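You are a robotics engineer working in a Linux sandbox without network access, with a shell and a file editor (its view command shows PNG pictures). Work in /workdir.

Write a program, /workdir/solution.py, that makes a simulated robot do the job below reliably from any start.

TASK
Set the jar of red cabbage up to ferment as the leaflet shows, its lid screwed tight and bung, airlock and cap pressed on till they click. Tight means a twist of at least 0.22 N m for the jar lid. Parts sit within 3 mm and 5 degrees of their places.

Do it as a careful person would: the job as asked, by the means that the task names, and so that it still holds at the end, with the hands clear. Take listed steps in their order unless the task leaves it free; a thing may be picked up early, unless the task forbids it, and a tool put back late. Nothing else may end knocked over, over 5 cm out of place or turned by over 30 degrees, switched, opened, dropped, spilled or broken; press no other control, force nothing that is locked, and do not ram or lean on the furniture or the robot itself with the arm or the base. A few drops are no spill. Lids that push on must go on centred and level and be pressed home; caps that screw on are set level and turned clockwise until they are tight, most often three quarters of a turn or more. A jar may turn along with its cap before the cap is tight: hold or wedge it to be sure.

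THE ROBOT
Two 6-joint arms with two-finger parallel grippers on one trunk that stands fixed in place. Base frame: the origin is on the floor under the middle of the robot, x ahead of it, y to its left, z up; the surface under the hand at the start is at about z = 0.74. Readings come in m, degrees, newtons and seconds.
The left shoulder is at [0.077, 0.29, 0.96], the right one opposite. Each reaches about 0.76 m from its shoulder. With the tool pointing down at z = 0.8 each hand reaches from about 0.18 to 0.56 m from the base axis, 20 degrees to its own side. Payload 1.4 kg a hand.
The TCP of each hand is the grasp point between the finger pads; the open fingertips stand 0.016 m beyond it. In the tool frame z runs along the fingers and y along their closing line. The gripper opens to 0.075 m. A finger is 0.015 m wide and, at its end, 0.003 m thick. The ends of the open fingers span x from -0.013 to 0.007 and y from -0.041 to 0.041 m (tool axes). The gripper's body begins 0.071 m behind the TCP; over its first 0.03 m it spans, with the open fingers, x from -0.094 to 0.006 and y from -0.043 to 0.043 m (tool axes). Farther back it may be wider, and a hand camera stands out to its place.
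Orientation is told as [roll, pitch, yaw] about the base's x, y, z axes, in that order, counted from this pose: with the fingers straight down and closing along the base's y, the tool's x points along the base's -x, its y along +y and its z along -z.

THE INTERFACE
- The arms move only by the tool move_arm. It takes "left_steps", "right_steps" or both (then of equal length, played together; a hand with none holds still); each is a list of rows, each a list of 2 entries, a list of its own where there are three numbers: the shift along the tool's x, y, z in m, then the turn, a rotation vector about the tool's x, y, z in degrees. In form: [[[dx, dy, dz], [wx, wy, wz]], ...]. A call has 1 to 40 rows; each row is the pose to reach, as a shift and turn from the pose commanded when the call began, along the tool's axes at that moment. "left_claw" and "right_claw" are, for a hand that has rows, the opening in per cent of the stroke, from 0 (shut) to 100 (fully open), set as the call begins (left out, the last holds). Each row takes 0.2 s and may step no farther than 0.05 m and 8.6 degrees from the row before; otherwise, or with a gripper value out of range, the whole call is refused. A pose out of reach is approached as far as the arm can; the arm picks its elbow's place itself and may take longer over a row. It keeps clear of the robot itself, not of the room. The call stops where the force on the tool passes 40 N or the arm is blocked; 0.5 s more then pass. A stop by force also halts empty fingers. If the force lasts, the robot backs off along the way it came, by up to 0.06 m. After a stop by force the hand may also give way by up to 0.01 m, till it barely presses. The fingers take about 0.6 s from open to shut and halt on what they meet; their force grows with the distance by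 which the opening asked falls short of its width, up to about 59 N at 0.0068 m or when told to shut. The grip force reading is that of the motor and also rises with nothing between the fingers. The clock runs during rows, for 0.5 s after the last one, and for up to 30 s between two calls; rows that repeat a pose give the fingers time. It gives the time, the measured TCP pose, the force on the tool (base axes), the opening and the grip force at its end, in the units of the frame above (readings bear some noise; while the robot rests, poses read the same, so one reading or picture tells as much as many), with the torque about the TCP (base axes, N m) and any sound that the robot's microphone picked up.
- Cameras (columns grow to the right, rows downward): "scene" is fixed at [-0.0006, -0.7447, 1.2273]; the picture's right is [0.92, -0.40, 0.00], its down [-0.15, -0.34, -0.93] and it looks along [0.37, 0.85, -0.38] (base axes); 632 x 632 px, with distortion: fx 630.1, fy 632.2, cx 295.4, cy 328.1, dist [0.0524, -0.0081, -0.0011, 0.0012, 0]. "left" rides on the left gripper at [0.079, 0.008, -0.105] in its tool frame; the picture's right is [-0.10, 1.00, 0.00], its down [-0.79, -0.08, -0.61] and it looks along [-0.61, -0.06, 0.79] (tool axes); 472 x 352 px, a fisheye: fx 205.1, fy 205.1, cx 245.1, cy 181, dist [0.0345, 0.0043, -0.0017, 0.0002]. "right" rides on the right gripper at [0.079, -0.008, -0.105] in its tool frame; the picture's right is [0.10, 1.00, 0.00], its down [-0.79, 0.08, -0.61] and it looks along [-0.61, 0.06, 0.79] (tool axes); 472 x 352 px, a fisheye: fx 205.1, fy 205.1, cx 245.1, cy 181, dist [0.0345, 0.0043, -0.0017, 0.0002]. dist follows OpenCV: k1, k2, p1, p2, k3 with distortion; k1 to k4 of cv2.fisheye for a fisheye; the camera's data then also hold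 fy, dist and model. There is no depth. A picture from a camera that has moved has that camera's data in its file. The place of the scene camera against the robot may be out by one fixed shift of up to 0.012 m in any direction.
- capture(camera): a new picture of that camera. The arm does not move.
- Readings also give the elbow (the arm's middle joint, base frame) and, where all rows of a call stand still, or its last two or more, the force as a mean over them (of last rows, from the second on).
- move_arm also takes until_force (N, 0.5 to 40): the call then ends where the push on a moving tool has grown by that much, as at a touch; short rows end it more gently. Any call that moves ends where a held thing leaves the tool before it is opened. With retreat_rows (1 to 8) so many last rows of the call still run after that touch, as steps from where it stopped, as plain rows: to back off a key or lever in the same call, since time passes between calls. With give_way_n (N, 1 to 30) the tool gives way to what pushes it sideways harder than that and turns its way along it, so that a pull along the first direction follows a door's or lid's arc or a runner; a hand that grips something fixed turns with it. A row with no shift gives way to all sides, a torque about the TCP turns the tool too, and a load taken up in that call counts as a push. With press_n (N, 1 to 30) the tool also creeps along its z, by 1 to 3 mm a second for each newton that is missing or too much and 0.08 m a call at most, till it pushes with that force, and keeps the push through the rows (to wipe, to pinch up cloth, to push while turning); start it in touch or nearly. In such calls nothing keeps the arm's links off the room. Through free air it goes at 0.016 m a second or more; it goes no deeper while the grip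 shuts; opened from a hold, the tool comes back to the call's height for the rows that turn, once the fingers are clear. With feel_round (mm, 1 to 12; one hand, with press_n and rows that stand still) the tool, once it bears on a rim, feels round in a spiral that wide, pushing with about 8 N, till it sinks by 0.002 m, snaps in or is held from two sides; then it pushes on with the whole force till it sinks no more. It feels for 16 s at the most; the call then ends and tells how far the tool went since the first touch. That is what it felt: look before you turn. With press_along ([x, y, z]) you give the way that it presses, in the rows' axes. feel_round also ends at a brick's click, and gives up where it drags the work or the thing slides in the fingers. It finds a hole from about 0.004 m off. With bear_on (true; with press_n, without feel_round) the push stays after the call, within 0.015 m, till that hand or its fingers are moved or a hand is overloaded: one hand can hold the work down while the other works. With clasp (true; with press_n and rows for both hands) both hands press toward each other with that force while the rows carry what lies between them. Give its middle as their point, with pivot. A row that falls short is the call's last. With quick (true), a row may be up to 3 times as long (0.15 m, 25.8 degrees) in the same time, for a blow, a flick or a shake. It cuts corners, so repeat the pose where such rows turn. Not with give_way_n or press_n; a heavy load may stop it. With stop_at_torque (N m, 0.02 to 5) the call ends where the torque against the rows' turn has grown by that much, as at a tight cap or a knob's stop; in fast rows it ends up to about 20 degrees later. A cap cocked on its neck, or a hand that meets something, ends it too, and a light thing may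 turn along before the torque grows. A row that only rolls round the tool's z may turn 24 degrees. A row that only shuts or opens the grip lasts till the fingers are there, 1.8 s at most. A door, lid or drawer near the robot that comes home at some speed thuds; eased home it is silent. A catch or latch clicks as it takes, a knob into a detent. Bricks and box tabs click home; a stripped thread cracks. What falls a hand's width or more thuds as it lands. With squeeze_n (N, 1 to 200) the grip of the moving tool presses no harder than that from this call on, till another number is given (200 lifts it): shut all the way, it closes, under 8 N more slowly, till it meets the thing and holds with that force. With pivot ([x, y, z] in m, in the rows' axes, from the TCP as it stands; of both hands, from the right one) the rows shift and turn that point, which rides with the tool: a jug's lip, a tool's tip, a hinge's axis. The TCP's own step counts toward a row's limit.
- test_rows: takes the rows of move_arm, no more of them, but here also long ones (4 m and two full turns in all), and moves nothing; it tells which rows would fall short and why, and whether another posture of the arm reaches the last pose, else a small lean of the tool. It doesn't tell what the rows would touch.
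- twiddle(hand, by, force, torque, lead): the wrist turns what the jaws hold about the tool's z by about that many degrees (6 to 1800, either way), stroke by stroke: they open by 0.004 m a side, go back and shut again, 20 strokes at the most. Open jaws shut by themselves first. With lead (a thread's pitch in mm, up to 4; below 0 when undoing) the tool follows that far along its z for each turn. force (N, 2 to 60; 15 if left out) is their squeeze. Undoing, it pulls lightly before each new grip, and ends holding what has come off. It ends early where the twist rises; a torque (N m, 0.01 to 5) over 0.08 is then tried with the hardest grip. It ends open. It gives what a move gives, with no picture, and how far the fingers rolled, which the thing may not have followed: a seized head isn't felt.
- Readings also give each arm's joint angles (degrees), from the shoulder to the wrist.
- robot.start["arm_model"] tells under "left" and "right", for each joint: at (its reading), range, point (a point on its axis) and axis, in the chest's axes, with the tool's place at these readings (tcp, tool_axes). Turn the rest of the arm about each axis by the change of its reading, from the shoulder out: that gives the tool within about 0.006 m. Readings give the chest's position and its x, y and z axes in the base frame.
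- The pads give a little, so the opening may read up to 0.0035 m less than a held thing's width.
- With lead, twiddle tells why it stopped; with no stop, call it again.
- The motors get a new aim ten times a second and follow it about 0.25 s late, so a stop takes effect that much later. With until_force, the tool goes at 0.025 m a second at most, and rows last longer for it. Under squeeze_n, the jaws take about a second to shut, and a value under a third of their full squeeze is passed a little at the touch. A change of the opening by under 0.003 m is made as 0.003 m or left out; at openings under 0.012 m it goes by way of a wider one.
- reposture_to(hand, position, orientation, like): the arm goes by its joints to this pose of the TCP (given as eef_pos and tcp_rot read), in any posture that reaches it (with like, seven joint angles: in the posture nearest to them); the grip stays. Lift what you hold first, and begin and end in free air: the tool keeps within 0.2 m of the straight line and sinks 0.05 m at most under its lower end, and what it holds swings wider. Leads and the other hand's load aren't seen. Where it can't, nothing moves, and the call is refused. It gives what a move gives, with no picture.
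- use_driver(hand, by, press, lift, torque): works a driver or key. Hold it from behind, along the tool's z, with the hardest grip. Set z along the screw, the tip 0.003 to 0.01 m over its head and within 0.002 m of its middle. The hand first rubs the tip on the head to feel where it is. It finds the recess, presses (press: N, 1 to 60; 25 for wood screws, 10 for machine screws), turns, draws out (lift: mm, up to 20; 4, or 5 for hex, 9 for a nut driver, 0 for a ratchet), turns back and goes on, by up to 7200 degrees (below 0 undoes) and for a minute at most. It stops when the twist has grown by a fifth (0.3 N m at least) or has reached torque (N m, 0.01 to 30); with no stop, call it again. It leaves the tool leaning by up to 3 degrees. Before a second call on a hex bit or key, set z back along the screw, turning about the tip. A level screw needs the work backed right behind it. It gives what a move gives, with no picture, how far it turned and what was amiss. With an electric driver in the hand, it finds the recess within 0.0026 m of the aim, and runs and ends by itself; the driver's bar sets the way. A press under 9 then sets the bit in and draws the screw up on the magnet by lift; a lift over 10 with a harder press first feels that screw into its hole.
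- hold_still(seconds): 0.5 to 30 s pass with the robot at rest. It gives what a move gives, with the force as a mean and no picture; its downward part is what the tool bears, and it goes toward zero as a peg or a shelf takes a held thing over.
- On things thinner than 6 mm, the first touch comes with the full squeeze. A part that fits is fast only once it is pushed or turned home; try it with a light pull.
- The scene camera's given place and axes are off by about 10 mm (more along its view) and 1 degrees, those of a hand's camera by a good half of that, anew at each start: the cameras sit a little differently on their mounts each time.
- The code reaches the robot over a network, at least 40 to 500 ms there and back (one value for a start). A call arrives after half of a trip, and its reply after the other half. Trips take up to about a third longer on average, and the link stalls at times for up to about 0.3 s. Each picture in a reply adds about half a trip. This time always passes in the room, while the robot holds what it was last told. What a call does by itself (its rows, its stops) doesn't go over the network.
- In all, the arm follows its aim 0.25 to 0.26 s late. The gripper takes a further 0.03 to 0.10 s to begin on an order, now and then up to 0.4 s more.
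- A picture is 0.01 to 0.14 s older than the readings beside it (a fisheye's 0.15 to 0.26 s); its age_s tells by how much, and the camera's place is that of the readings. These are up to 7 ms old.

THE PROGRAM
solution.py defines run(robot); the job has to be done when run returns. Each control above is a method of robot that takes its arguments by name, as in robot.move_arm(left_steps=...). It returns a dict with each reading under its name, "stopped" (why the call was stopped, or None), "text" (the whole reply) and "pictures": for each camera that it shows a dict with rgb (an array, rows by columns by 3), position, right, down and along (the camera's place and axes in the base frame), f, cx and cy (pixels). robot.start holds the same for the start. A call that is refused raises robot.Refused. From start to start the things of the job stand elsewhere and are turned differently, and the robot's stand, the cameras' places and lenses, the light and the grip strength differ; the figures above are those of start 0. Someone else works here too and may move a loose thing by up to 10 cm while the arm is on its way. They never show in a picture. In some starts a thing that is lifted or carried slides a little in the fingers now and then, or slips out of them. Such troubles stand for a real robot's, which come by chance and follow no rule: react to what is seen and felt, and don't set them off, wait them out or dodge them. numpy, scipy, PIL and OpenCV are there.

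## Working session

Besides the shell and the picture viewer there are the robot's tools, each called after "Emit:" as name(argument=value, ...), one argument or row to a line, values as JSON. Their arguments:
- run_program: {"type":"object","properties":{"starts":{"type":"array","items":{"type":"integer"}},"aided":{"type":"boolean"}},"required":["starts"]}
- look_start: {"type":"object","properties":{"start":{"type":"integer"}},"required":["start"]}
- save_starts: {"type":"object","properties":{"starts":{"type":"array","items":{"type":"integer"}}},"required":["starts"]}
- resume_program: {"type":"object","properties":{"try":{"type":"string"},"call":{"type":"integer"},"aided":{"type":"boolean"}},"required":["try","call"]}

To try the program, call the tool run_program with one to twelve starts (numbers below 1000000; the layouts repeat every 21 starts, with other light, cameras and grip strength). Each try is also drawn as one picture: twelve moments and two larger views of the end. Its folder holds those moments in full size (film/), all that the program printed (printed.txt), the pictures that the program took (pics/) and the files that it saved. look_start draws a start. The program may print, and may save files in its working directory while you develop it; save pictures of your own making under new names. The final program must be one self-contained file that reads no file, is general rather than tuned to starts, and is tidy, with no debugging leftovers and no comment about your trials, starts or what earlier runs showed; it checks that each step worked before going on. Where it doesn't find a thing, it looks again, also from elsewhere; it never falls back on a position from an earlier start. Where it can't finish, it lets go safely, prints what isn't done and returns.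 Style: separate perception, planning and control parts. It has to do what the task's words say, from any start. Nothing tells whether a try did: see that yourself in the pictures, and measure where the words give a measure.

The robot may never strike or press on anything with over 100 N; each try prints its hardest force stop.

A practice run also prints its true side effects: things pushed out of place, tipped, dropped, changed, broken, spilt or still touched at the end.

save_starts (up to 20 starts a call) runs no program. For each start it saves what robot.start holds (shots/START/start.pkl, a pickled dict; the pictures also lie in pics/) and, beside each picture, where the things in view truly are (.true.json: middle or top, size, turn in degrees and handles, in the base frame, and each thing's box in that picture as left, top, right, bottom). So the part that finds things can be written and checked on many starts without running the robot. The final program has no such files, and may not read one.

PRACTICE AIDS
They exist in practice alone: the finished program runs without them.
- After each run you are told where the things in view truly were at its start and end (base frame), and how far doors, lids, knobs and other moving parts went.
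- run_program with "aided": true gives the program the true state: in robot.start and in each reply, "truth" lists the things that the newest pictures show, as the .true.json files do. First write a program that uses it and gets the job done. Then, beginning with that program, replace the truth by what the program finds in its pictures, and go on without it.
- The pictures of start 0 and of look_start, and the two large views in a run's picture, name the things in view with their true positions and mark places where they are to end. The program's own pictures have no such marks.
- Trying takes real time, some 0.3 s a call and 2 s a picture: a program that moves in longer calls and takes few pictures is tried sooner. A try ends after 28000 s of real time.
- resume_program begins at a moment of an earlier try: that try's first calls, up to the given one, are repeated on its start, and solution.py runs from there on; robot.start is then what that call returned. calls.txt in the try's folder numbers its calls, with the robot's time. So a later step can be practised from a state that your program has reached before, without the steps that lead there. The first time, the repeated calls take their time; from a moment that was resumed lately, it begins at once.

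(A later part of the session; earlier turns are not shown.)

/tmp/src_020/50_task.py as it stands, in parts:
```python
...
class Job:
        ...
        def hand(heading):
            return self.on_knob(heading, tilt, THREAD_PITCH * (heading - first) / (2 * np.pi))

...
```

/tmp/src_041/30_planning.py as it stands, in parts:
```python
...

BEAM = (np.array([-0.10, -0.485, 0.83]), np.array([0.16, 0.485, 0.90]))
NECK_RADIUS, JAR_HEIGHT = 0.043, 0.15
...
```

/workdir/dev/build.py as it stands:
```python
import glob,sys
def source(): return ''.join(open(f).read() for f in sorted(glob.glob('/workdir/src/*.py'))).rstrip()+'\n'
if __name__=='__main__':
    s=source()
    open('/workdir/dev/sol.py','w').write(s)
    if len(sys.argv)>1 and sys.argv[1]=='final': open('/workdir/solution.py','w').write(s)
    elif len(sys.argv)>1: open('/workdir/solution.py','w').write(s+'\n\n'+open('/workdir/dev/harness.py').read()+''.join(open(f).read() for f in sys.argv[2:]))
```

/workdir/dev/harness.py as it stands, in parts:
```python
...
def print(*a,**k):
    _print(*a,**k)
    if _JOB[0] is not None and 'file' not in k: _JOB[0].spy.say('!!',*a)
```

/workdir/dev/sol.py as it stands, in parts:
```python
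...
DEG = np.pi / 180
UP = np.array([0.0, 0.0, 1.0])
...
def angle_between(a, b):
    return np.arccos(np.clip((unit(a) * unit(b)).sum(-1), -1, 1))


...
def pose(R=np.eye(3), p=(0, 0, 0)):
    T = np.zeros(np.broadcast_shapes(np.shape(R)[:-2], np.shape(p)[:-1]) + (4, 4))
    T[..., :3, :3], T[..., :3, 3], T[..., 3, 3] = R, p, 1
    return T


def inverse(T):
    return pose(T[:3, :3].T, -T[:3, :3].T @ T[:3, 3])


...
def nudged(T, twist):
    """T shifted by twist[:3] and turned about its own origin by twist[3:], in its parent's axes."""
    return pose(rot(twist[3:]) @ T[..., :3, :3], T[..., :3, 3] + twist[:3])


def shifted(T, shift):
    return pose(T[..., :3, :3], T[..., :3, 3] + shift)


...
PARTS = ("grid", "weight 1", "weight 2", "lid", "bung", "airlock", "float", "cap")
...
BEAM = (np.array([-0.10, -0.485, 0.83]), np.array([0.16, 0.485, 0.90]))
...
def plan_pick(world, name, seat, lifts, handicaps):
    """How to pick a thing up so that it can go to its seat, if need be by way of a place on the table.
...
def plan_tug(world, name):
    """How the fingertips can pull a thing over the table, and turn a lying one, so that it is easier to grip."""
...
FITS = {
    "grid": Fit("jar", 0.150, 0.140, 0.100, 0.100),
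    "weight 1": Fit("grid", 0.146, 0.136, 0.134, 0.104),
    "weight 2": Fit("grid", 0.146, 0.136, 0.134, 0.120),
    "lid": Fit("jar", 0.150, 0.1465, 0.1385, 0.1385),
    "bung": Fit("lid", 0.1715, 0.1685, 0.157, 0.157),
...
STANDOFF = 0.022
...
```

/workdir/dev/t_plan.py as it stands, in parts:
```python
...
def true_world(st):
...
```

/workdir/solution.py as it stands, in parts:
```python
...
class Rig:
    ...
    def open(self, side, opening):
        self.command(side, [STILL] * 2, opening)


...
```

```bash
cd /workdir; python3 dev/build.py; cat > dev/t_beam.py <<'E'
import sys,os;sys.path.insert(0,'/workdir/dev')
import sol
from t_plan import *
bx,bz=float(sys.argv[1]),float(sys.argv[2])
sol.BEAM[1][0]=bx;sol.BEAM[1][2]=bz
for st in range(21):
    w=true_world(st);t0=time.time();out=[]
    if 'jar' not in w.things: print(st,'no jar');continue
    w.table_borders=ConvexHull([t.pose[:2,3] for t in w.things.values()]).equations
    for n in PARTS:
        if n not in w.things: out.append(n+' ?');continue
        f=FITS[n];seat=shifted(w.things['jar'].pose,UP*f.rest)
        A=(w,n,shifted(w.things['jar'].pose,UP*f.lowest),np.linspace(0,f.entry+STANDOFF-f.lowest,3),Counter())
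        p=plan_pick(*A)
        if p is None:
            d=plan_tug(w,n);out.append(n[:3]+' DRAG '+str(d and d.side))
            if d:
                w.things[n].pose=nudged(d.hand,d.twist)@inverse(d.hand)@w.things[n].pose;p=plan_pick(*A)
        if p is None: out.append('NONE')
        else:
            tilt=angle_between(p.hand[:3,2],-w.things[n].pose[:3,2])/DEG
            out.append('%s %s%.0f%s'%(n[:3],p.side[0],tilt,('' if p.relay is None else ' RELAY')+(' roll%.0f'%(np.arcsin(p.hand[2,1])/DEG) if abs(p.hand[2,1])>0.1 else '')))
        w.things[n].pose=seat
    print(st,'|'.join(out),flush=True)
E
(python3 dev/t_beam.py 0.16 0.90 > /tmp/b0.txt 2>&1 &) ; python3 dev/t_beam.py 0.17 0.91 > /tmp/b1.txt 2>&1; sleep 5; cat /tmp/b0.txt; diff /tmp/b0.txt /tmp/b1.txt
```

```text
0 gri l30|wei l25|wei l25|lid l30|bun r45|air l90|flo l40|cap l35
1 gri l30|wei r50|wei l25|lid l50|bun l25|air r80 RELAY|flo l55|cap l35
2 gri l45|wei l40|wei l40|lid l45|bun l45|air l95|flo l55|cap l50
3 gri l45|wei l45|wei l45|lid l45|bun l45|air r100|flo l55|cap l50
4 gri l50|wei l45|wei l45|lid l50|bun r50|air r100 roll10|flo r55|cap r50
5 gri l35|wei l30|wei l30|lid l35|bun r50|air DRAG right|air r120 RELAY roll10|flo l45|cap l40
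6 gri l55|wei r25|wei l15 RELAY|lid l55|bun r20|air r80|flo r45|cap r30
7 gri l35|wei l30|wei l30|lid l30|bun l30|air r100|flo l45|cap l40
8 gri l45|wei r40|wei l45|lid l50|bun r30|air l95|flo r25|cap r15
9 gri l40|wei l35|wei l35|lid l40|bun l40|air l90|flo l50|cap l45
10 gri l40|wei r35|wei l35|lid l40|bun r35|air r90|flo r55|cap r50
11 gri l30|wei l25|wei l25|lid l30|bun l30|air l90|flo l40|cap l45
12 gri l30|wei l30|wei l35|lid l30|bun l30|air r140 RELAY roll-24|flo l50|cap l35
13 gri l15|wei DRAG left|wei l45|wei r30|lid l50|bun r20|air l40|flo l30|cap r30
14 gri l40|wei l40|wei l35|lid l40|bun l35|air r100|flo l50|cap l45
15 gri l20|wei l15|wei l20|lid l20|bun l35|air l40|flo l35|cap l25
16 gri l40|wei l45|wei l40|lid l40|bun l40|air r95|flo l50|cap l45
17 gri DRAG left|gri l50|wei l40|wei l35|lid l55|bun l10|air l40|flo l25|cap l20
18 gri l25|wei l20|wei l20|lid l25|bun r45|air l40|flo l35|cap l30
19 gri l25|wei l20|wei l35|lid l25|bun l25|air r55|flo l45|cap l35
20 gri l20|wei l50|wei l35 RELAY|lid l35|bun l15|air r75 roll10|flo r35|cap l25
14c14
< 13 gri l15|wei DRAG left|wei l45|wei r30|lid l50|bun r20|air l40|flo l30|cap r30
---
> 13 gri l15|wei DRAG left|wei l45|wei r30|lid l50|bun r20|air l40|flo l45|cap r30
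21c21
< 20 gri l20|wei l50|wei l35 RELAY|lid l35|bun l15|air r75 roll10|flo r35|cap l25
---
> 20 gri l20|wei l30 RELAY|wei l35 RELAY|lid l35|bun l15|air r75 roll10|flo r35|cap l25
```

```bash
cd /workdir; python3 - <<'E'
import sys
sys.path.insert(0,'/tmp'); from ed import sub
sub('30_planning.py','BEAM = (np.array([-0.10, -0.485, 0.83]), np.array([0.16, 0.485, 0.90]))','BEAM = (np.array([-0.10, -0.485, 0.83]), np.array([0.17, 0.485, 0.91]))')
E
python3 dev/build.py final; python3 dev/unused.py; wc -l solution.py; python3 -c "import ast;ast.parse(open('solution.py').read())"; cp -r src /tmp/src_042; python3 -c "
print([(s,s%21) for s in range(720,720+22*21,22)])"
```

```text
unused ['_', 'run']
2276 lines
2275 solution.py
[(720, 6), (742, 7), (764, 8), (786, 9), (808, 10), (830, 11), (852, 12), (874, 13), (896, 14), (918, 15), (940, 16), (962, 17), (984, 18), (1006, 19), (1028, 20), (1050, 0), (1072, 1), (1094, 2), (1116, 3), (1138, 4), (1160, 5)]
```

Emit:
run_program(
  starts=[1028,874,720,742,764,786,808,830,852,896,918,940],
)

```text
start 1028: the program ran to its end; ended at 715 s after 466 calls; force stops 0; side effects: none; picture: runs/042_start1028/film.png
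truly, at the start (base frame, m): pickling jar middle [0.391, 0.002, 0.815], turned 71.0 degrees; pressing grid middle [0.493, 0.173, 0.763], turned 122.0 degrees; pickle weight middle [0.212, 0.096, 0.748], turned -161.0 degrees; pickle weight middle [0.196, 0.227, 0.748], turned -180.0 degrees; airlock float middle [0.604, -0.12, 0.758], turned 93.0 degrees; jar lid middle [0.147, 0.514, 0.756], turned -136.0 degrees; rubber bung middle [0.388, 0.193, 0.755], turned 102.0 degrees; airlock middle [0.497, -0.106, 0.757], turned -51.0 degrees; airlock cap middle [0.551, 0.099, 0.748], turned 0.0 degrees; airlock stand middle [0.56, -0.016, 0.752], turned -50.0 degrees; leaflet middle [0.542, 0.405, 0.873], turned -56.0 degrees
truly, at the end (base frame, m): pickling jar middle [0.391, 0.002, 0.815], turned 69.0 degrees; pressing grid middle [0.391, 0.002, 0.863], turned 91.0 degrees; pickle weight middle [0.392, 0.002, 0.868], turned 53.0 degrees; pickle weight middle [0.392, 0.002, 0.852], turned 75.0 degrees; airlock float middle [0.393, 0.002, 0.956], turned 117.0 degrees; jar lid middle [0.391, 0.002, 0.895], turned -16.0 degrees; rubber bung middle [0.391, 0.002, 0.912], turned 83.0 degrees; airlock middle [0.391, 0.002, 0.945], turned 20.0 degrees; airlock cap middle [0.391, 0.002, 0.98], turned -30.0 degrees; leaflet middle [0.542, 0.405, 0.873], turned -56.0 degrees

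start 874: the program ran to its end; ended at 1023 s after 520 calls; force stops 0; side effects: none; picture: runs/042_start874/film.png
truly, at the start (base frame, m): pickling jar middle [0.38, 0.05, 0.815], turned 150.0 degrees; pressing grid middle [0.521, 0.168, 0.763], turned -156.0 degrees; pickle weight middle [0.785, 0.253, 0.748], turned 175.0 degrees; pickle weight middle [0.568, -0.007, 0.748], turned -146.0 degrees; airlock float middle [0.221, -0.223, 0.758], turned 164.0 degrees; jar lid middle [0.69, 0.066, 0.756], turned 172.0 degrees; rubber bung middle [0.342, -0.384, 0.755], turned -138.0 degrees; airlock middle [0.509, -0.184, 0.757], turned 152.0 degrees; airlock cap middle [0.472, -0.064, 0.748], turned 143.0 degrees; airlock stand middle [0.385, -0.216, 0.752], turned -135.0 degrees
truly, at the end (base frame, m): pickling jar middle [0.379, 0.05, 0.815], turned 149.0 degrees; pressing grid middle [0.379, 0.051, 0.863], turned -172.0 degrees; pickle weight middle [0.38, 0.05, 0.868], turned 131.0 degrees; pickle weight middle [0.38, 0.05, 0.852], turned -132.0 degrees; airlock float middle [0.379, 0.051, 0.956], turned -116.0 degrees; jar lid middle [0.379, 0.05, 0.895], turned 153.0 degrees; rubber bung middle [0.379, 0.05, 0.912], turned -67.0 degrees; airlock middle [0.379, 0.05, 0.945], turned 77.0 degrees; airlock cap middle [0.379, 0.05, 0.98], turned 157.0 degrees; cactus middle [0.355, -0.679, 0.82], turned 179.0 degrees; airlock stand middle [0.385, -0.216, 0.752], turned -135.0 degrees
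Fitting the bung: the right arm was stopped: stopped in row 6 (right hand): the held thing left the tool; the commanded pose is now the measured one.
Fitting the float: the float isn't where it was.

start 720: the program ran to its end; ended at 798 s after 503 calls; force stops 0; side effects: none; picture: runs/042_start720/film.png
truly, at the start (base frame, m): pickling jar middle [0.518, -0.192, 0.815], turned -92.0 degrees; pressing grid middle [0.649, 0.401, 0.763], turned 160.0 degrees; pickle weight middle [0.45, 0.094, 0.748], turned -146.0 degrees; pickle weight middle [0.54, 0.199, 0.748], turned -46.0 degrees; airlock float middle [0.63, 0.004, 0.758], turned -166.0 degrees; jar lid middle [0.499, 0.345, 0.756], turned -67.0 degrees; rubber bung middle [0.421, -0.329, 0.755], turned 20.0 degrees; airlock middle [0.454, -0.044, 0.757], turned 110.0 degrees; airlock cap middle [0.53, -0.008, 0.748], turned 152.0 degrees; airlock stand middle [0.625, -0.18, 0.752], turned -90.0 degrees
truly, at the end (base frame, m): pickling jar middle [0.515, -0.192, 0.815], turned -97.0 degrees; pressing grid middle [0.516, -0.191, 0.863], turned 125.0 degrees; pickle weight middle [0.516, -0.191, 0.852], turned 178.0 degrees; pickle weight middle [0.515, -0.191, 0.868], turned -127.0 degrees; airlock float middle [0.516, -0.193, 0.956], turned 174.0 degrees; jar lid middle [0.515, -0.192, 0.895], turned -122.0 degrees; rubber bung middle [0.515, -0.192, 0.912], turned 41.0 degrees; airlock middle [0.515, -0.192, 0.945], turned -169.0 degrees; airlock cap middle [0.515, -0.192, 0.98], turned 132.0 degrees

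start 742: the program ran to its end; ended at 918 s after 518 calls; force stops 0; side effects: none; picture: runs/042_start742/film.png
truly, at the start (base frame, m): pickling jar middle [0.569, 0.168, 0.815], turned 167.0 degrees; pressing grid middle [0.422, 0.224, 0.763], turned -47.0 degrees; pickle weight middle [0.518, 0.475, 0.748], turned 120.0 degrees; pickle weight middle [0.547, 0.368, 0.748], turned -157.0 degrees; airlock float middle [0.546, 0.009, 0.758], turned 175.0 degrees; jar lid middle [0.387, 0.069, 0.756], turned -12.0 degrees; rubber bung middle [0.336, -0.188, 0.755], turned 115.0 degrees; airlock middle [0.427, -0.212, 0.757], turned 23.0 degrees; airlock cap middle [0.416, -0.046, 0.748], turned 72.0 degrees; airlock stand middle [0.525, -0.18, 0.752], turned -90.0 degrees
truly, at the end (base frame, m): pickling jar middle [0.569, 0.167, 0.815], turned 167.0 degrees; pressing grid middle [0.569, 0.168, 0.863], turned -52.0 degrees; pickle weight middle [0.569, 0.168, 0.852], turned 85.0 degrees; pickle weight middle [0.569, 0.167, 0.868], turned 179.0 degrees; airlock float middle [0.569, 0.167, 0.956], turned -170.0 degrees; jar lid middle [0.569, 0.167, 0.895], turned 8.0 degrees; rubber bung middle [0.569, 0.167, 0.912], turned 160.0 degrees; airlock middle [0.569, 0.167, 0.945], turned -126.0 degrees; airlock cap middle [0.569, 0.167, 0.98], turned 103.0 degrees

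start 764: the program ran to its end; ended at 824 s after 482 calls; force stops 0; side effects: none; picture: runs/042_start764/film.png
truly, at the start (base frame, m): pickling jar middle [0.4, -0.207, 0.815], turned 106.0 degrees; pressing grid middle [0.565, 0.166, 0.763], turned 7.0 degrees; pickle weight middle [0.411, 0.196, 0.748], turned -34.0 degrees; pickle weight middle [0.588, 0.38, 0.748], turned 12.0 degrees; airlock float middle [0.321, 0.007, 0.758], turned -163.0 degrees; jar lid middle [0.417, 0.398, 0.756], turned 60.0 degrees; rubber bung middle [0.461, 0.118, 0.755], turned 127.0 degrees; airlock middle [0.389, -0.011, 0.757], turned -84.0 degrees; airlock cap middle [0.555, -0.268, 0.748], turned -93.0 degrees; airlock stand middle [0.525, -0.18, 0.752], turned -90.0 degrees
truly, at the end (base frame, m): pickling jar middle [0.402, -0.207, 0.815], turned 96.0 degrees; pressing grid middle [0.402, -0.208, 0.863], turned -17.0 degrees; pickle weight middle [0.402, -0.209, 0.852], turned -80.0 degrees; pickle weight middle [0.402, -0.208, 0.868], turned -93.0 degrees; airlock float middle [0.403, -0.207, 0.956], turned 162.0 degrees; jar lid middle [0.402, -0.207, 0.895], turned -18.0 degrees; rubber bung middle [0.402, -0.207, 0.912], turned 101.0 degrees; airlock middle [0.402, -0.207, 0.945], turned 125.0 degrees; airlock cap middle [0.402, -0.207, 0.98], turned -113.0 degrees

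start 786: the program ran to its end; ended at 922 s after 504 calls; force stops 0; side effects: none; picture: runs/042_start786/film.png
truly, at the start (base frame, m): pickling jar middle [0.569, 0.064, 0.815], turned 143.0 degrees; pressing grid middle [0.414, 0.333, 0.763], turned 146.0 degrees; pickle weight middle [0.591, 0.337, 0.748], turned 180.0 degrees; pickle weight middle [0.38, 0.166, 0.748], turned -98.0 degrees; airlock float middle [0.394, -0.093, 0.758], turned 2.0 degrees; jar lid middle [0.469, 0.47, 0.756], turned -2.0 degrees; rubber bung middle [0.341, -0.142, 0.755], turned 169.0 degrees; airlock middle [0.437, 0.015, 0.757], turned -108.0 degrees; airlock cap middle [0.326, -0.025, 0.748], turned 152.0 degrees; airlock stand middle [0.525, -0.08, 0.752], turned -90.0 degrees
truly, at the end (base frame, m): pickling jar middle [0.568, 0.064, 0.815], turned 143.0 degrees; pressing grid middle [0.569, 0.064, 0.863], turned 110.0 degrees; pickle weight middle [0.568, 0.064, 0.868], turned 144.0 degrees; pickle weight middle [0.568, 0.064, 0.852], turned -103.0 degrees; airlock float middle [0.568, 0.063, 0.956], turned 47.0 degrees; jar lid middle [0.568, 0.064, 0.895], turned -46.0 degrees; rubber bung middle [0.568, 0.064, 0.912], turned -164.0 degrees; airlock middle [0.568, 0.064, 0.945], turned 157.0 degrees; airlock cap middle [0.568, 0.064, 0.98], turned 177.0 degrees

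start 808: the program ran to its end; ended at 1036 s after 678 calls; force stops 0; side effects: none; picture: runs/042_start808/film.png
truly, at the start (base frame, m): pickling jar middle [0.535, -0.02, 0.815], turned -90.0 degrees; pressing grid middle [0.434, 0.218, 0.763], turned 111.0 degrees; pickle weight middle [0.392, -0.056, 0.748], turned 147.0 degrees; pickle weight middle [0.539, 0.138, 0.748], turned 32.0 degrees; airlock float middle [0.508, -0.119, 0.758], turned -62.0 degrees; jar lid middle [0.474, 0.363, 0.756], turned 16.0 degrees; rubber bung middle [0.496, -0.241, 0.755], turned -103.0 degrees; airlock middle [0.536, -0.345, 0.757], turned -98.0 degrees; airlock cap middle [0.567, -0.116, 0.748], turned 1.0 degrees; airlock stand middle [0.575, -0.23, 0.752], turned -90.0 degrees
truly, at the end (base frame, m): pickling jar middle [0.531, -0.019, 0.815], turned -98.0 degrees; pressing grid middle [0.531, -0.018, 0.863], turned 70.0 degrees; pickle weight middle [0.531, -0.019, 0.852], turned 134.0 degrees; pickle weight middle [0.531, -0.018, 0.868], turned 4.0 degrees; airlock float middle [0.53, -0.016, 0.956], turned -71.0 degrees; jar lid middle [0.531, -0.019, 0.895], turned -37.0 degrees; rubber bung middle [0.531, -0.019, 0.912], turned -93.0 degrees; airlock middle [0.531, -0.019, 0.945], turned -148.0 degrees; airlock cap middle [0.531, -0.019, 0.98], turned -29.0 degrees
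Fitting the grid: the grid isn't where it was.
Fitting the weight 2: the left arm was stopped: stopped in row 6 (left hand): the held thing left the tool; the commanded pose is now the measured one.
Fitting the weight 2: the left arm was stopped: stopped in row 3 (left hand): the held thing left the tool; the commanded pose is now the measured one.

start 830: the program ran to its end; ended at 821 s after 495 calls; force stops 0; side effects: none; picture: runs/042_start830/film.png
truly, at the start (base frame, m): pickling jar middle [0.542, 0.126, 0.815], turned -44.0 degrees; pressing grid middle [0.328, 0.347, 0.763], turned -96.0 degrees; pickle weight middle [0.574, 0.263, 0.748], turned -60.0 degrees; pickle weight middle [0.435, 0.335, 0.748], turned 144.0 degrees; airlock float middle [0.297, 0.112, 0.758], turned -29.0 degrees; jar lid middle [0.352, 0.573, 0.756], turned -162.0 degrees; rubber bung middle [0.454, 0.243, 0.755], turned -12.0 degrees; airlock middle [0.355, 0.016, 0.757], turned -63.0 degrees; airlock cap middle [0.488, -0.153, 0.748], turned -99.0 degrees; airlock stand middle [0.525, -0.03, 0.752], turned -90.0 degrees
truly, at the end (base frame, m): pickling jar middle [0.542, 0.127, 0.815], turned -45.0 degrees; pressing grid middle [0.542, 0.127, 0.863], turned -148.0 degrees; pickle weight middle [0.542, 0.126, 0.868], turned -79.0 degrees; pickle weight middle [0.543, 0.128, 0.852], turned 122.0 degrees; airlock float middle [0.543, 0.127, 0.956], turned 11.0 degrees; jar lid middle [0.542, 0.127, 0.895], turned 138.0 degrees; rubber bung middle [0.542, 0.127, 0.912], turned -33.0 degrees; airlock middle [0.542, 0.127, 0.945], turned 156.0 degrees; airlock cap middle [0.542, 0.127, 0.98], turned -69.0 degrees

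start 852: the program ran to its end; ended at 717 s after 391 calls; force stops 0; side effects: pj airlock is still touched; picture: runs/042_start852/film.png
truly, at the start (base frame, m): pickling jar middle [0.512, 0.078, 0.815], turned 105.0 degrees; pressing grid middle [0.434, 0.31, 0.763], turned 11.0 degrees; pickle weight middle [0.453, 0.2, 0.748], turned -101.0 degrees; pickle weight middle [0.624, 0.454, 0.748], turned 35.0 degrees; airlock float middle [0.457, -0.214, 0.758], turned -101.0 degrees; jar lid middle [0.48, 0.49, 0.756], turned 174.0 degrees; rubber bung middle [0.369, 0.072, 0.755], turned 146.0 degrees; airlock middle [0.645, -0.011, 0.757], turned 97.0 degrees; airlock cap middle [0.447, -0.079, 0.748], turned 27.0 degrees; airlock stand middle [0.575, -0.13, 0.752], turned -90.0 degrees
truly, at the end (base frame, m): pickling jar middle [0.512, 0.078, 0.815], turned 105.0 degrees; pressing grid middle [0.512, 0.078, 0.863], turned -16.0 degrees; pickle weight middle [0.513, 0.078, 0.852], turned -71.0 degrees; pickle weight middle [0.511, 0.078, 0.868], turned -11.0 degrees; airlock float middle [0.457, -0.214, 0.758], turned -101.0 degrees; jar lid middle [0.512, 0.078, 0.895], turned 122.0 degrees; rubber bung middle [0.512, 0.078, 0.912], turned 141.0 degrees; airlock middle [0.637, -0.015, 0.836], turned 10.0 degrees; airlock cap middle [0.447, -0.079, 0.748], turned 27.0 degrees; airlock stand middle [0.575, -0.13, 0.752], turned -90.0 degrees; leaflet middle [0.798, 0.15, 0.873], turned -86.0 degrees
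Fitting the lid: the lid isn't where it was.
Fitting the airlock: there is no place for the airlock.
Fitting the airlock: there is no place for the airlock.
Fitting the airlock: there is no place for the airlock.
Fitting the airlock: there is no place for the airlock.
Fitting the airlock: there is no place for the airlock.
Fitting the airlock: there is no place for the airlock.
Fitting the airlock: there is no place for the airlock.
Giving up (the airlock could not be fitted). Not fitted: airlock, float, cap.

start 896: the program ran to its end; ended at 751 s after 499 calls; force stops 0; side effects: none; picture: runs/042_start896/film.png
truly, at the start (base frame, m): pickling jar middle [0.607, 0.202, 0.815], turned 5.0 degrees; pressing grid middle [0.463, 0.098, 0.763], turned 3.0 degrees; pickle weight middle [0.595, -0.014, 0.748], turned 95.0 degrees; pickle weight middle [0.615, 0.368, 0.748], turned -180.0 degrees; airlock float middle [0.515, 0.023, 0.758], turned 31.0 degrees; jar lid middle [0.429, 0.412, 0.756], turned 150.0 degrees; rubber bung middle [0.472, 0.233, 0.755], turned 108.0 degrees; airlock middle [0.376, -0.026, 0.757], turned 67.0 degrees; airlock cap middle [0.376, -0.178, 0.748], turned -6.0 degrees; airlock stand middle [0.575, -0.13, 0.752], turned -90.0 degrees
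truly, at the end (base frame, m): pickling jar middle [0.608, 0.205, 0.815], turned -7.0 degrees; pressing grid middle [0.609, 0.204, 0.863], turned 10.0 degrees; pickle weight middle [0.61, 0.204, 0.852], turned 87.0 degrees; pickle weight middle [0.609, 0.205, 0.868], turned 142.0 degrees; airlock float middle [0.607, 0.205, 0.956], turned 51.0 degrees; jar lid middle [0.608, 0.205, 0.895], turned 109.0 degrees; rubber bung middle [0.608, 0.205, 0.912], turned 107.0 degrees; airlock middle [0.608, 0.205, 0.945], turned -134.0 degrees; airlock cap middle [0.608, 0.205, 0.98], turned 44.0 degrees

start 918: the program ran to its end; ended at 837 s after 477 calls; force stops 0; side effects: none; picture: runs/042_start918/film.png
truly, at the start (base frame, m): pickling jar middle [0.515, 0.226, 0.815], turned 26.0 degrees; pressing grid middle [0.287, 0.354, 0.763], turned 179.0 degrees; pickle weight middle [0.381, 0.312, 0.748], turned 147.0 degrees; pickle weight middle [0.569, 0.409, 0.748], turned 168.0 degrees; airlock float middle [0.48, 0.066, 0.758], turned 93.0 degrees; jar lid middle [0.412, 0.48, 0.756], turned 64.0 degrees; rubber bung middle [0.613, 0.034, 0.755], turned -33.0 degrees; airlock middle [0.369, 0.066, 0.757], turned -171.0 degrees; airlock cap middle [0.254, -0.028, 0.748], turned 178.0 degrees; airlock stand middle [0.475, -0.03, 0.752], turned -90.0 degrees
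truly, at the end (base frame, m): pickling jar middle [0.52, 0.228, 0.815], turned 10.0 degrees; pressing grid middle [0.518, 0.228, 0.863], turned -157.0 degrees; pickle weight middle [0.517, 0.228, 0.852], turned 142.0 degrees; pickle weight middle [0.519, 0.228, 0.868], turned 133.0 degrees; airlock float middle [0.52, 0.227, 0.956], turned 113.0 degrees; jar lid middle [0.52, 0.228, 0.895], turned 8.0 degrees; rubber bung middle [0.52, 0.228, 0.912], turned -17.0 degrees; airlock middle [0.52, 0.228, 0.945], turned -127.0 degrees; airlock cap middle [0.52, 0.228, 0.98], turned -112.0 degrees
Fitting the grid: the grid isn't where it was.

start 940: the program ran to its end; ended at 827 s after 527 calls; force stops 0; side effects: none; picture: runs/042_start940/film.png
truly, at the start (base frame, m): pickling jar middle [0.601, 0.1, 0.815], turned 16.0 degrees; pressing grid middle [0.379, 0.208, 0.763], turned 168.0 degrees; pickle weight middle [0.687, 0.511, 0.748], turned -106.0 degrees; pickle weight middle [0.579, 0.341, 0.748], turned -52.0 degrees; airlock float middle [0.419, -0.006, 0.758], turned 147.0 degrees; jar lid middle [0.435, 0.438, 0.756], turned 13.0 degrees; rubber bung middle [0.5, 0.265, 0.755], turned -5.0 degrees; airlock middle [0.533, -0.273, 0.757], turned 105.0 degrees; airlock cap middle [0.351, 0.038, 0.748], turned -109.0 degrees; airlock stand middle [0.575, -0.08, 0.752], turned -90.0 degrees
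truly, at the end (base frame, m): pickling jar middle [0.599, 0.099, 0.815], turned 14.0 degrees; pressing grid middle [0.6, 0.1, 0.863], turned 166.0 degrees; pickle weight middle [0.599, 0.099, 0.868], turned -148.0 degrees; pickle weight middle [0.6, 0.1, 0.852], turned -84.0 degrees; airlock float middle [0.599, 0.099, 0.956], turned 167.0 degrees; jar lid middle [0.599, 0.099, 0.895], turned -29.0 degrees; rubber bung middle [0.599, 0.099, 0.912], turned -25.0 degrees; airlock middle [0.599, 0.099, 0.945], turned -146.0 degrees; airlock cap middle [0.599, 0.099, 0.98], turned -89.0 degrees
```

View /workdir/runs/042_start852/film.png

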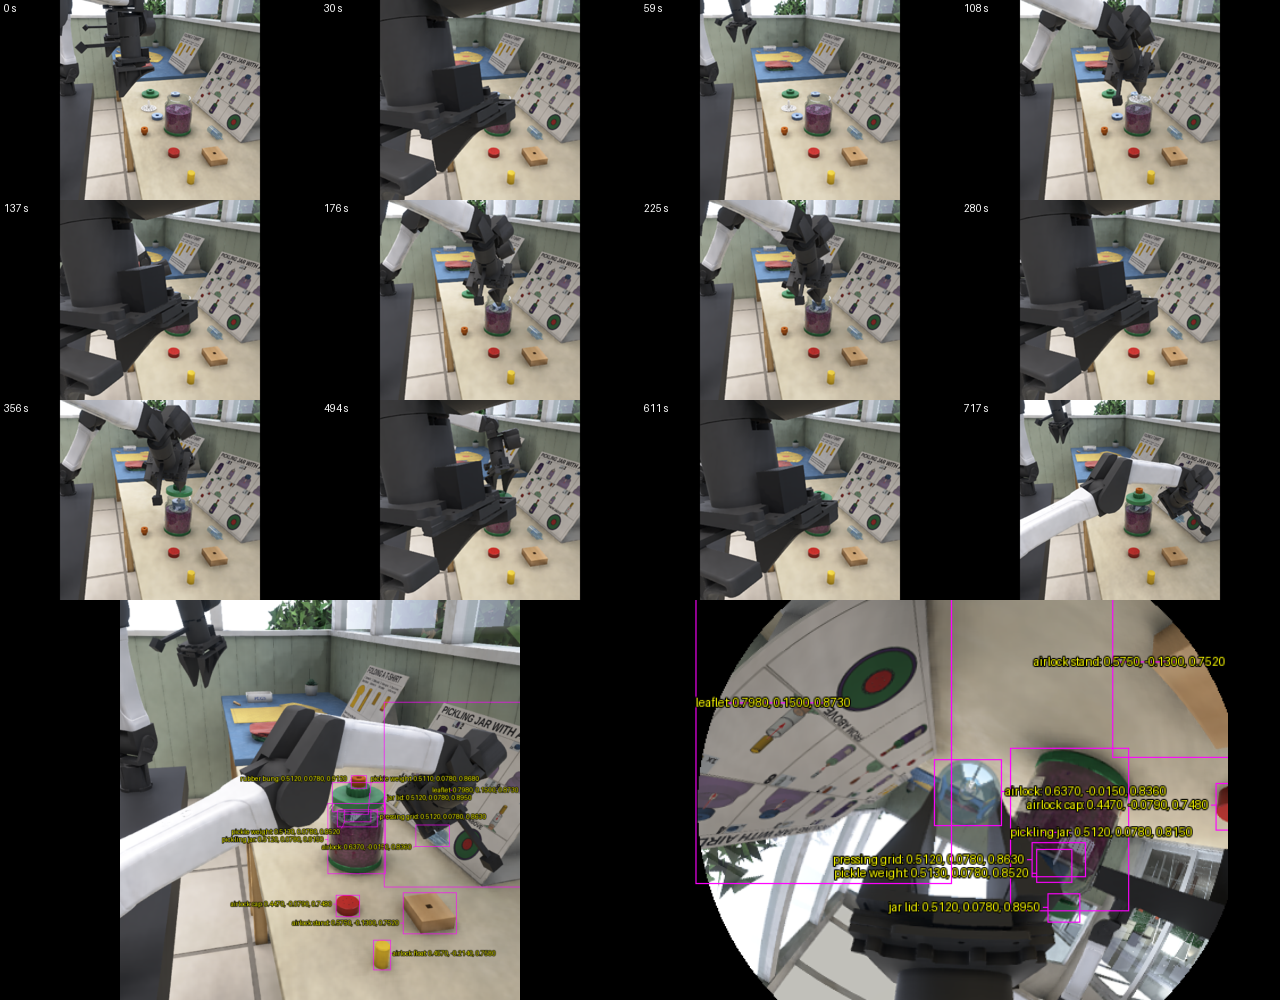

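```bash
cd /workdir; ls runs/042_start852 | head; tail -50 runs/042_start852/calls.txt | cut -c1-200; cat dev/full.py; sed -n 1,200p dev/harness.py; cat dev/replay.py
```

```text
calls.txt
film
film.png
pics
printed.txt
solution.py
342 635.4 s capture
343 637.3 s move_arm
344 638.7 s move_arm
345 640.2 s move_arm
346 641.6 s move_arm
347 643.0 s move_arm
348 644.5 s move_arm
349 645.9 s move_arm
350 647.3 s move_arm
351 648.7 s move_arm
352 650.1 s move_arm
353 651.6 s move_arm
354 653.0 s move_arm
355 654.4 s move_arm
356 655.9 s move_arm
357 657.5 s move_arm
358 658.7 s move_arm
359 660.7 s move_arm
360 661.0 s capture
361 661.5 s capture
362 669.9 s move_arm
363 673.5 s move_arm
364 673.8 s capture
365 676.2 s move_arm
366 676.5 s capture
367 678.4 s move_arm
368 680.5 s move_arm
369 682.7 s move_arm
370 683.0 s capture
371 685.0 s move_arm
372 686.5 s move_arm
373 688.1 s move_arm
374 689.5 s move_arm
375 691.2 s move_arm
376 692.6 s move_arm
377 694.3 s move_arm
378 695.8 s move_arm
379 697.4 s move_arm
380 698.8 s move_arm
381 701.1 s move_arm
382 702.8 s move_arm
383 704.2 s move_arm
384 705.8 s move_arm
385 707.3 s move_arm
386 708.9 s move_arm
387 710.4 s move_arm
388 712.0 s move_arm
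389 713.5 s move_arm
390 715.1 s move_arm
391 716.5 s move_arm
def steps(job):
    job.survey();job.spy.say('lost',job.lost);checkpoint(job,'survey')
    for name in PARTS:
        job.spy.say('=====',name)
        job.complete(name);job.spy.say('=====',compare(job,name));checkpoint(job,name.replace(' ',''))
    job.finish()
def run(robot): guarded(fresh(robot),steps)
# ---------------------------------------------------------------- dev harness
import pickle as _pk, sys as _sys, traceback as _tb, time as _time
np.set_printoptions(precision=1,suppress=True,linewidth=200)
_NM={'pickle weight':'weight','jar lid':'lid','rubber bung':'bung','airlock float':'float','airlock cap':'cap','pickling jar':'jar','pressing grid':'grid','airlock':'airlock','airlock stand':'stand','leaflet':'leaflet'}
class Spy:
    def __init__(s,robot):
        s._r=robot;s.start=robot.start;s.Refused=robot.Refused;s.n=0;s.log=[('start',{},robot.start)];s.f=open('trace.txt','w');s.truth=robot.start.get('truth');s.looks=[];s.events=[]
    def say(s,*a):
        print(*a,file=s.f,flush=True)
    def __getattr__(s,name):
        fn=getattr(s._r,name)
        def call(**kw):
            r=fn(**kw);s.n+=1;s.log.append((name,kw,r));s.truth=r.get('truth',s.truth)
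            if name=='capture': s.say('#%d capture %s'%(s.n,kw['camera']));return r
            sd='left' if 'left_steps' in kw or kw.get('hand')=='left' else 'right'
            rows=kw.get(sd+'_steps');o={k:(np.round(v,2).tolist() if not isinstance(v,str) else v) for k,v in kw.items() if not k.endswith('_steps')}
            extra={k:v for k,v in r.items() if not k.startswith(('left','right','chest')) and k not in('t','text','pictures','truth','stopped')}
            s.say('#%d t%.0f %s %s n%d d%s %s -> p%s F%s M%s w%.1f g%.0f %s %s'%(s.n,r['t'],name[:4],sd[0],len(rows or []),np.array(rows[-1][0])*1000 if rows else '',o or '',np.array(r[sd+'_eef_pos'])*1000,np.array(r.get(sd+'_mean force',r[sd+'_force'])),r[sd+'_ft_torque'],r[sd+'_grip_width']*1000,r[sd+'_grasp_force'],'STOP '+str(r['stopped']) if r['stopped'] else '',extra or ''))
            return r
        return call
    def close(s):
        _pk.dump(s.log,open('log.pkl','wb'));_pk.dump(s.looks,open('looks.pkl','wb'));_pk.dump(s.events,open('events.pkl','wb'))
def state_of(job):
    w=job.world
    d={k:v for k,v in w.__dict__.items() if k!='things'}
    d['things']={n:dict(t.__dict__) for n,t in w.things.items()}
    return _pk.loads(_pk.dumps(dict(world=d,rig={k:v for k,v in job.rig.__dict__.items() if k in('opening','white','given_mounts')},job={k:v for k,v in job.__dict__.items() if k not in('world','rig','first','spy')})))
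def world_from(d,w=None):
    w=w or World();w.__dict__.update(_pk.loads(_pk.dumps(d)));th=w.things;w.things={}
    for n,x in th.items():
        t=Thing(x['kind'],x['pose']);t.__dict__.update(x);w.things[n]=t
    return w
def checkpoint(job,tag):
    _pk.dump(state_of(job),open('state_%s.pkl'%tag,'wb'));job.spy.say('== checkpoint',tag,job.spy.n)
def restore(robot,path):
    st=_pk.load(open('/workdir/runs/'+path,'rb'));spy=Spy(robot)
    pics=_pk.load(open('/workdir/shots/0/start.pkl','rb'))['pictures']
    spy.start=dict(robot.start,pictures=pics)
    job=Job(spy);job.spy=spy;job.lost=set();job.searched=set();world_from(st['world'],job.world);job.rig.__dict__.update(st['rig']);job.__dict__.update(st['job']);job.rig._note(robot.start);job.rig.aim=dict(job.rig.read)
    return job
def fresh(robot):
    spy=Spy(robot);job=Job(spy);job.spy=spy;return job
def true_of(job,name):
    if not job.spy.truth or name not in job.world.things: return None
    k=job.world.things[name].kind;m=middle_of(k,job.rig.pose_of(name))
    c=[x for x in job.spy.truth if _NM.get(x['name'])==k]
    return min(c,key=lambda x:np.linalg.norm(np.array(x['centre'])-m)) if c else None
def compare(job,name,ref='jar'):
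    a,b=true_of(job,name),true_of(job,ref)
    if a is None or b is None: return name+' no truth'
    T=job.rig.pose_of(name);est=(middle_of(job.world.things[name].kind,T)-job.rig.pose_of(ref)[:3,3])*1000
    tr=(np.array(a['centre'])-np.r_[b['centre'][:2],b['foot_top_z'][0]])*1000
    return '%s true%s tilt%s est%s tilt%.1f err%s'%(name,tr,a['tilt'],est,angle_between(T[:3,2],UP)/DEG,est-tr)
World.doubt=lambda self,name: np.sqrt(np.diag(self.covariance)[self.slots[name]])
_DEPTH=[0]
def _wrap(name):
    fn=getattr(World,name)
    def f(self,*a,**k):
        job=_JOB[0]
        if job is not None and not _DEPTH[0]: job.spy.events.append((name,job.spy.n,_pk.loads(_pk.dumps((a,k)))))
        _DEPTH[0]+=1
        try: return fn(self,*a,**k)
        finally: _DEPTH[0]-=1
    setattr(World,name,f)
for _n in('put','loosen','grip','let_go','attach','slide','set_looks'): _wrap(_n)
_capture=Rig.capture
def _spy_capture(self,*c):
    m=_capture(self,*c);m.n=self.robot.n;m.white=dict(self.white);return m
Rig.capture=_spy_capture
_observe=World.observe
def _spy_observe(self,moments,*a,**k):
    job=_JOB[0]
    if job is not None: job.spy.events.append(('observe',job.spy.n,[dict(n=getattr(m,'n',0),q=m.q,cams=list(m.views),white=getattr(m,'white',dict(job.rig.white))) for m in moments]))
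    if job is None or len(moments)>1: return _observe(self,moments,*a,**k)
    before=state_of(job)['world'];r=_observe(self,moments,*a,**k);m=moments[0]
    job.spy.looks.append(dict(n=job.spy.n,q=m.q,cams=list(m.views),white=dict(job.rig.white),before=before,after=state_of(job)['world']))
    job.spy.say('   seen',' '.join('%s.%s:%d/%d'%(c[0],n.replace('weight ','w') if k!='cabbage' else 'cab',v[1],v[0]) for (c,n,k),v in m.counts.items() if v[0]>15))
    for n,t in self.things.items():
        if t.holder: job.spy.say('   held',compare(job,n),'inhand',carry(t.pose,UP*GRIPS[t.kind].height)*1000,'sd',self.doubt(n)[:3]*1000)
    if _sys._getframe(2).f_code.co_name=='check': job.spy.say('   check',compare(job,job.stack[-1]),m.shares(job.stack[-1]))
    return r
World.observe=_spy_observe
def _tell(cls,name):
    fn=getattr(cls,name)
    def f(self,*a,**k):
        if _JOB[0] is not None: _JOB[0].spy.say('--',name,*[x for x in a if isinstance(x,str)])
        return fn(self,*a,**k)
    setattr(cls,name,f)
for _n in('scan','tug','put_down','press_again','grasp','bring','enter','press_home','screw_lid','recover'): _tell(Job,_n)
_tell(World,'has_moved')
_fs=World.follow_slide
def _spy_fs(self,name,view,height):
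    a=self.things[name].pose;_DEPTH[0]+=1
    try: _fs(self,name,view,height)
    finally: _DEPTH[0]-=1
    b=self.things[name].pose
    if a is not b and _JOB[0] is not None: _JOB[0].spy.say('   slid',(carry(b,UP*height)-carry(a,UP*height))*1000,twist_between(a,b)[4]/DEG)
World.follow_slide=_spy_fs
_JOB=[None]
def guarded(job,fn):
    _JOB[0]=job
    try: fn(job)
    except Trouble as t: print('GAVE UP',t);job.finish()
    except Exception: _tb.print_exc(limit=-3,file=_sys.stdout)
    finally: job.spy.close()

_print=print
def print(*a,**k):
    _print(*a,**k)
    if _JOB[0] is not None and 'file' not in k: _JOB[0].spy.say('!!',*a)
"""Replay the estimator over a run's pictures; report errors of held/checked things against their base."""
import sys,pickle,os
os.environ['OMP_NUM_THREADS']='1';os.environ['OPENBLAS_NUM_THREADS']='1'
sys.path.insert(0,'/workdir/dev')
from ov import *
import sol
cv2.setNumThreads(1)
NM={'pickle weight':'weight','jar lid':'lid','rubber bung':'bung','airlock float':'float','airlock cap':'cap','pickling jar':'jar','pressing grid':'grid','airlock':'airlock','airlock stand':'stand'}
def build(log,d):
    views={}
    for k,c in enumerate(d['cams'][::-1]):
        v=View(log[d['n']-k][2]['pictures'][c] if d['n'] else log[0][2]['pictures'][c]);v.balance(d['white'].get(c,np.array([200.,190,165])));views[c]=v
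    m=Moment(d['q'],{c:views[c] for c in d['cams']});m.n=d['n'];return m
def truth_of(truth,w,q,name):
    k=w.things[name].kind;m=middle_of(k,w.pose_of(name,q));c=[x for x in truth if NM.get(x['name'])==k]
    return min(c,key=lambda x:np.linalg.norm(np.array(x['centre'])-m)) if c else None
def replay(run,hook=None,policy=None):
    log=pickle.load(open(f'/workdir/runs/{run}/log.pkl','rb'));ev=pickle.load(open(f'/workdir/runs/{run}/events.pkl','rb'))
    st=pickle.load(open(f'/workdir/runs/{run}/state_survey.pkl','rb'));w=world_from(st['world'])
    n0=int([l for l in open(f'/workdir/runs/{run}/trace.txt') if l.startswith('== checkpoint survey')][0].split()[-1])
    out=[];last=None;skip=False
    for name,n,a in ev:
        if n<=n0: continue
        if name=='observe':
            if not a or (last==n and len(a)==1): continue
            last=n;ms=[build(log,d) for d in a]
            for c,v in ms[0].views.items():
                nm=w.held_by(c)
                if nm and len(ms)==1:
                    h=GRIPS[w.things[nm].kind].height;T0=w.things[nm].pose;w.follow_slide(nm,v,h);T1=w.things[nm].pose
                    if T1 is not T0 and SLID[0]: print('   slid',run,n,nm,(carry(T1,UP*h)-carry(T0,UP*h))*1000,round(twist_between(T0,T1)[4]/DEG))
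            w.observe(ms)
            if len(ms)==1:
                truth=sum((log[n-k][2].get('truth',[]) for k in range(len(ms[0].views))),[])
                if hook: hook(w,ms[0],truth,out)
        elif name=='put' and len(a[0])>3: continue
        elif name=='loosen' and w.things[a[0][0]].holder and run<'022': continue
        elif policy and policy(w,name,a[0],n): continue
        else: getattr(w,name)(*a[0],**a[1])
    return out
def errors(w,m,truth,out):
    for name,t in w.things.items():
        if not t.holder or len(m.views)<2: continue
        base=FITS[name].base;a,b=truth_of(truth,w,m.q,name),truth_of(truth,w,m.q,base)
        if a is None or b is None: continue
        T=w.pose_of(name,m.q);est=middle_of(t.kind,T)-middle_of(w.things[base].kind,w.things[base].pose);tr=np.array(a['centre'])-np.array(b['centre'])
        if length(tr[:2])>0.01: continue
        e=(est-tr)*1000;e[2]=(middle_of(t.kind,T)[2]-a['centre'][2])*1000
        f=unit(w.tool(t.holder,m.q[t.holder])[:3,0]*[-1,-1,0]);out.append((m.n,name,e[:2]@f[:2],np.cross(f,e)[2],e[2],angle_between(T[:3,2],UP)/DEG,a['tilt']))
def summary(res):
    from collections import defaultdict
    by=defaultdict(list)
    for run,out in res.items():
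        per=defaultdict(list)
        for o in out: per[o[1]].append(o[2:])
        for k,v in per.items(): by[k.split()[0]].append(np.r_[np.mean(v[-3:],0)[:3],np.mean([abs(x[3]-x[4]) for x in v[-3:]])])
    tot=[]
    for k,v in by.items():
        v=np.array(v);r=np.hypot(v[:,0],v[:,1]);tot+=list(r)
        print('%-8s n%2d fwd %+.2f±%.2f side %+.2f±%.2f z %+.2f±%.2f tilt %.1f max %.1f | rms %.2f max %.2f'%(k,len(v),v[:,0].mean(),v[:,0].std(),v[:,1].mean(),v[:,1].std(),v[:,2].mean(),v[:,2].std(),v[:,3].mean(),v[:,3].max(),np.sqrt((r**2).mean()),r.max()))
    print('all rms %.3f'%np.sqrt(np.mean(np.square(tot))))
def one(run): return replay(run,errors,POLICY[0])
POLICY=[None];SLID=['-s' in sys.argv]
def bench(runs,policy=None,show=False):
    from multiprocessing import Pool
    POLICY[0]=policy
    with Pool(min(len(runs),os.cpu_count())) as p: res=dict(zip(runs,p.map(one,runs,1)))
    if show:
        for r,out in res.items():
            for o in out: print(r,o[0],o[1],np.round(o[2:],1))
    summary(res);return res
if __name__=='__main__': bench([a for a in sys.argv[1:] if a[0]!='-'],show='-v' in sys.argv)
```

```bash
cd /workdir; python3 dev/build.py dev dev/full.py
```

```text
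(no output)
```

Emit:
run_program(
  starts=[852,808,918],
  aided=true,
)

```text
start 852: the program ran to its end; ended at 966 s after 534 calls; force stops 0; side effects: none; picture: runs/043_start852/film.png
truly, at the start (base frame, m): pickling jar middle [0.512, 0.078, 0.815], turned 105.0 degrees; pressing grid middle [0.434, 0.31, 0.763], turned 11.0 degrees; pickle weight middle [0.453, 0.2, 0.748], turned -101.0 degrees; pickle weight middle [0.624, 0.454, 0.748], turned 35.0 degrees; airlock float middle [0.457, -0.214, 0.758], turned -101.0 degrees; jar lid middle [0.48, 0.49, 0.756], turned 174.0 degrees; rubber bung middle [0.369, 0.072, 0.755], turned 146.0 degrees; airlock middle [0.645, -0.011, 0.757], turned 97.0 degrees; airlock cap middle [0.447, -0.079, 0.748], turned 27.0 degrees; airlock stand middle [0.575, -0.13, 0.752], turned -90.0 degrees
truly, at the end (base frame, m): pickling jar middle [0.511, 0.078, 0.815], turned 105.0 degrees; pressing grid middle [0.511, 0.078, 0.863], turned -24.0 degrees; airlock float middle [0.511, 0.077, 0.956], turned -76.0 degrees; jar lid middle [0.511, 0.078, 0.895], turned 118.0 degrees; rubber bung middle [0.511, 0.078, 0.912], turned 142.0 degrees; airlock middle [0.511, 0.078, 0.945], turned 171.0 degrees; airlock cap middle [0.511, 0.078, 0.98], turned 43.0 degrees
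Fitting the grid: the grid isn't where it was.

start 808: the program ran to its end; ended at 1012 s after 678 calls; force stops 0; side effects: none; picture: runs/043_start808/film.png
truly, at the start (base frame, m): pickling jar middle [0.535, -0.02, 0.815], turned -90.0 degrees; pressing grid middle [0.434, 0.218, 0.763], turned 111.0 degrees; pickle weight middle [0.392, -0.056, 0.748], turned 147.0 degrees; pickle weight middle [0.539, 0.138, 0.748], turned 32.0 degrees; airlock float middle [0.508, -0.119, 0.758], turned -62.0 degrees; jar lid middle [0.474, 0.363, 0.756], turned 16.0 degrees; rubber bung middle [0.496, -0.241, 0.755], turned -103.0 degrees; airlock middle [0.536, -0.345, 0.757], turned -98.0 degrees; airlock cap middle [0.567, -0.116, 0.748], turned 1.0 degrees; airlock stand middle [0.575, -0.23, 0.752], turned -90.0 degrees
truly, at the end (base frame, m): pickling jar middle [0.531, -0.019, 0.815], turned -101.0 degrees; pressing grid middle [0.531, -0.019, 0.863], turned 75.0 degrees; pickle weight middle [0.53, -0.019, 0.852], turned 136.0 degrees; pickle weight middle [0.531, -0.019, 0.868], turned 7.0 degrees; airlock float middle [0.532, -0.02, 0.956], turned -73.0 degrees; jar lid middle [0.531, -0.019, 0.895], turned -38.0 degrees; rubber bung middle [0.531, -0.019, 0.912], turned 16.0 degrees; airlock middle [0.531, -0.019, 0.945], turned -152.0 degrees; airlock cap middle [0.531, -0.019, 0.98], turned -62.0 degrees
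Fitting the bung: the right arm was stopped: stopped in row 6 (right hand): the held thing left the tool; the commanded pose is now the measured one.

start 918: the program ran to its end; ended at 968 s after 551 calls; force stops 0; side effects: none; picture: runs/043_start918/film.png
truly, at the start (base frame, m): pickling jar middle [0.515, 0.226, 0.815], turned 26.0 degrees; pressing grid middle [0.287, 0.354, 0.763], turned 179.0 degrees; pickle weight middle [0.381, 0.312, 0.748], turned 147.0 degrees; pickle weight middle [0.569, 0.409, 0.748], turned 168.0 degrees; airlock float middle [0.48, 0.066, 0.758], turned 93.0 degrees; jar lid middle [0.412, 0.48, 0.756], turned 64.0 degrees; rubber bung middle [0.613, 0.034, 0.755], turned -33.0 degrees; airlock middle [0.369, 0.066, 0.757], turned -171.0 degrees; airlock cap middle [0.254, -0.028, 0.748], turned 178.0 degrees; airlock stand middle [0.475, -0.03, 0.752], turned -90.0 degrees
truly, at the end (base frame, m): pickling jar middle [0.514, 0.226, 0.815], turned 23.0 degrees; pressing grid middle [0.514, 0.226, 0.863], turned 106.0 degrees; pickle weight middle [0.513, 0.226, 0.852], turned 155.0 degrees; pickle weight middle [0.514, 0.226, 0.868], turned 146.0 degrees; airlock float middle [0.514, 0.226, 0.956], turned 116.0 degrees; jar lid middle [0.514, 0.226, 0.895], turned 22.0 degrees; rubber bung middle [0.514, 0.226, 0.912], turned -13.0 degrees; airlock middle [0.514, 0.226, 0.945], turned 117.0 degrees; airlock cap middle [0.514, 0.226, 0.98], turned -122.0 degrees
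Fitting the lid: the left arm was stopped: stopped in row 6 (left hand): the held thing left the tool; the commanded pose is now the measured one.
Fitting the airlock: the left arm was stopped: stopped in row 7 (left hand): the held thing left the tool; the commanded pose is now the measured one.
```

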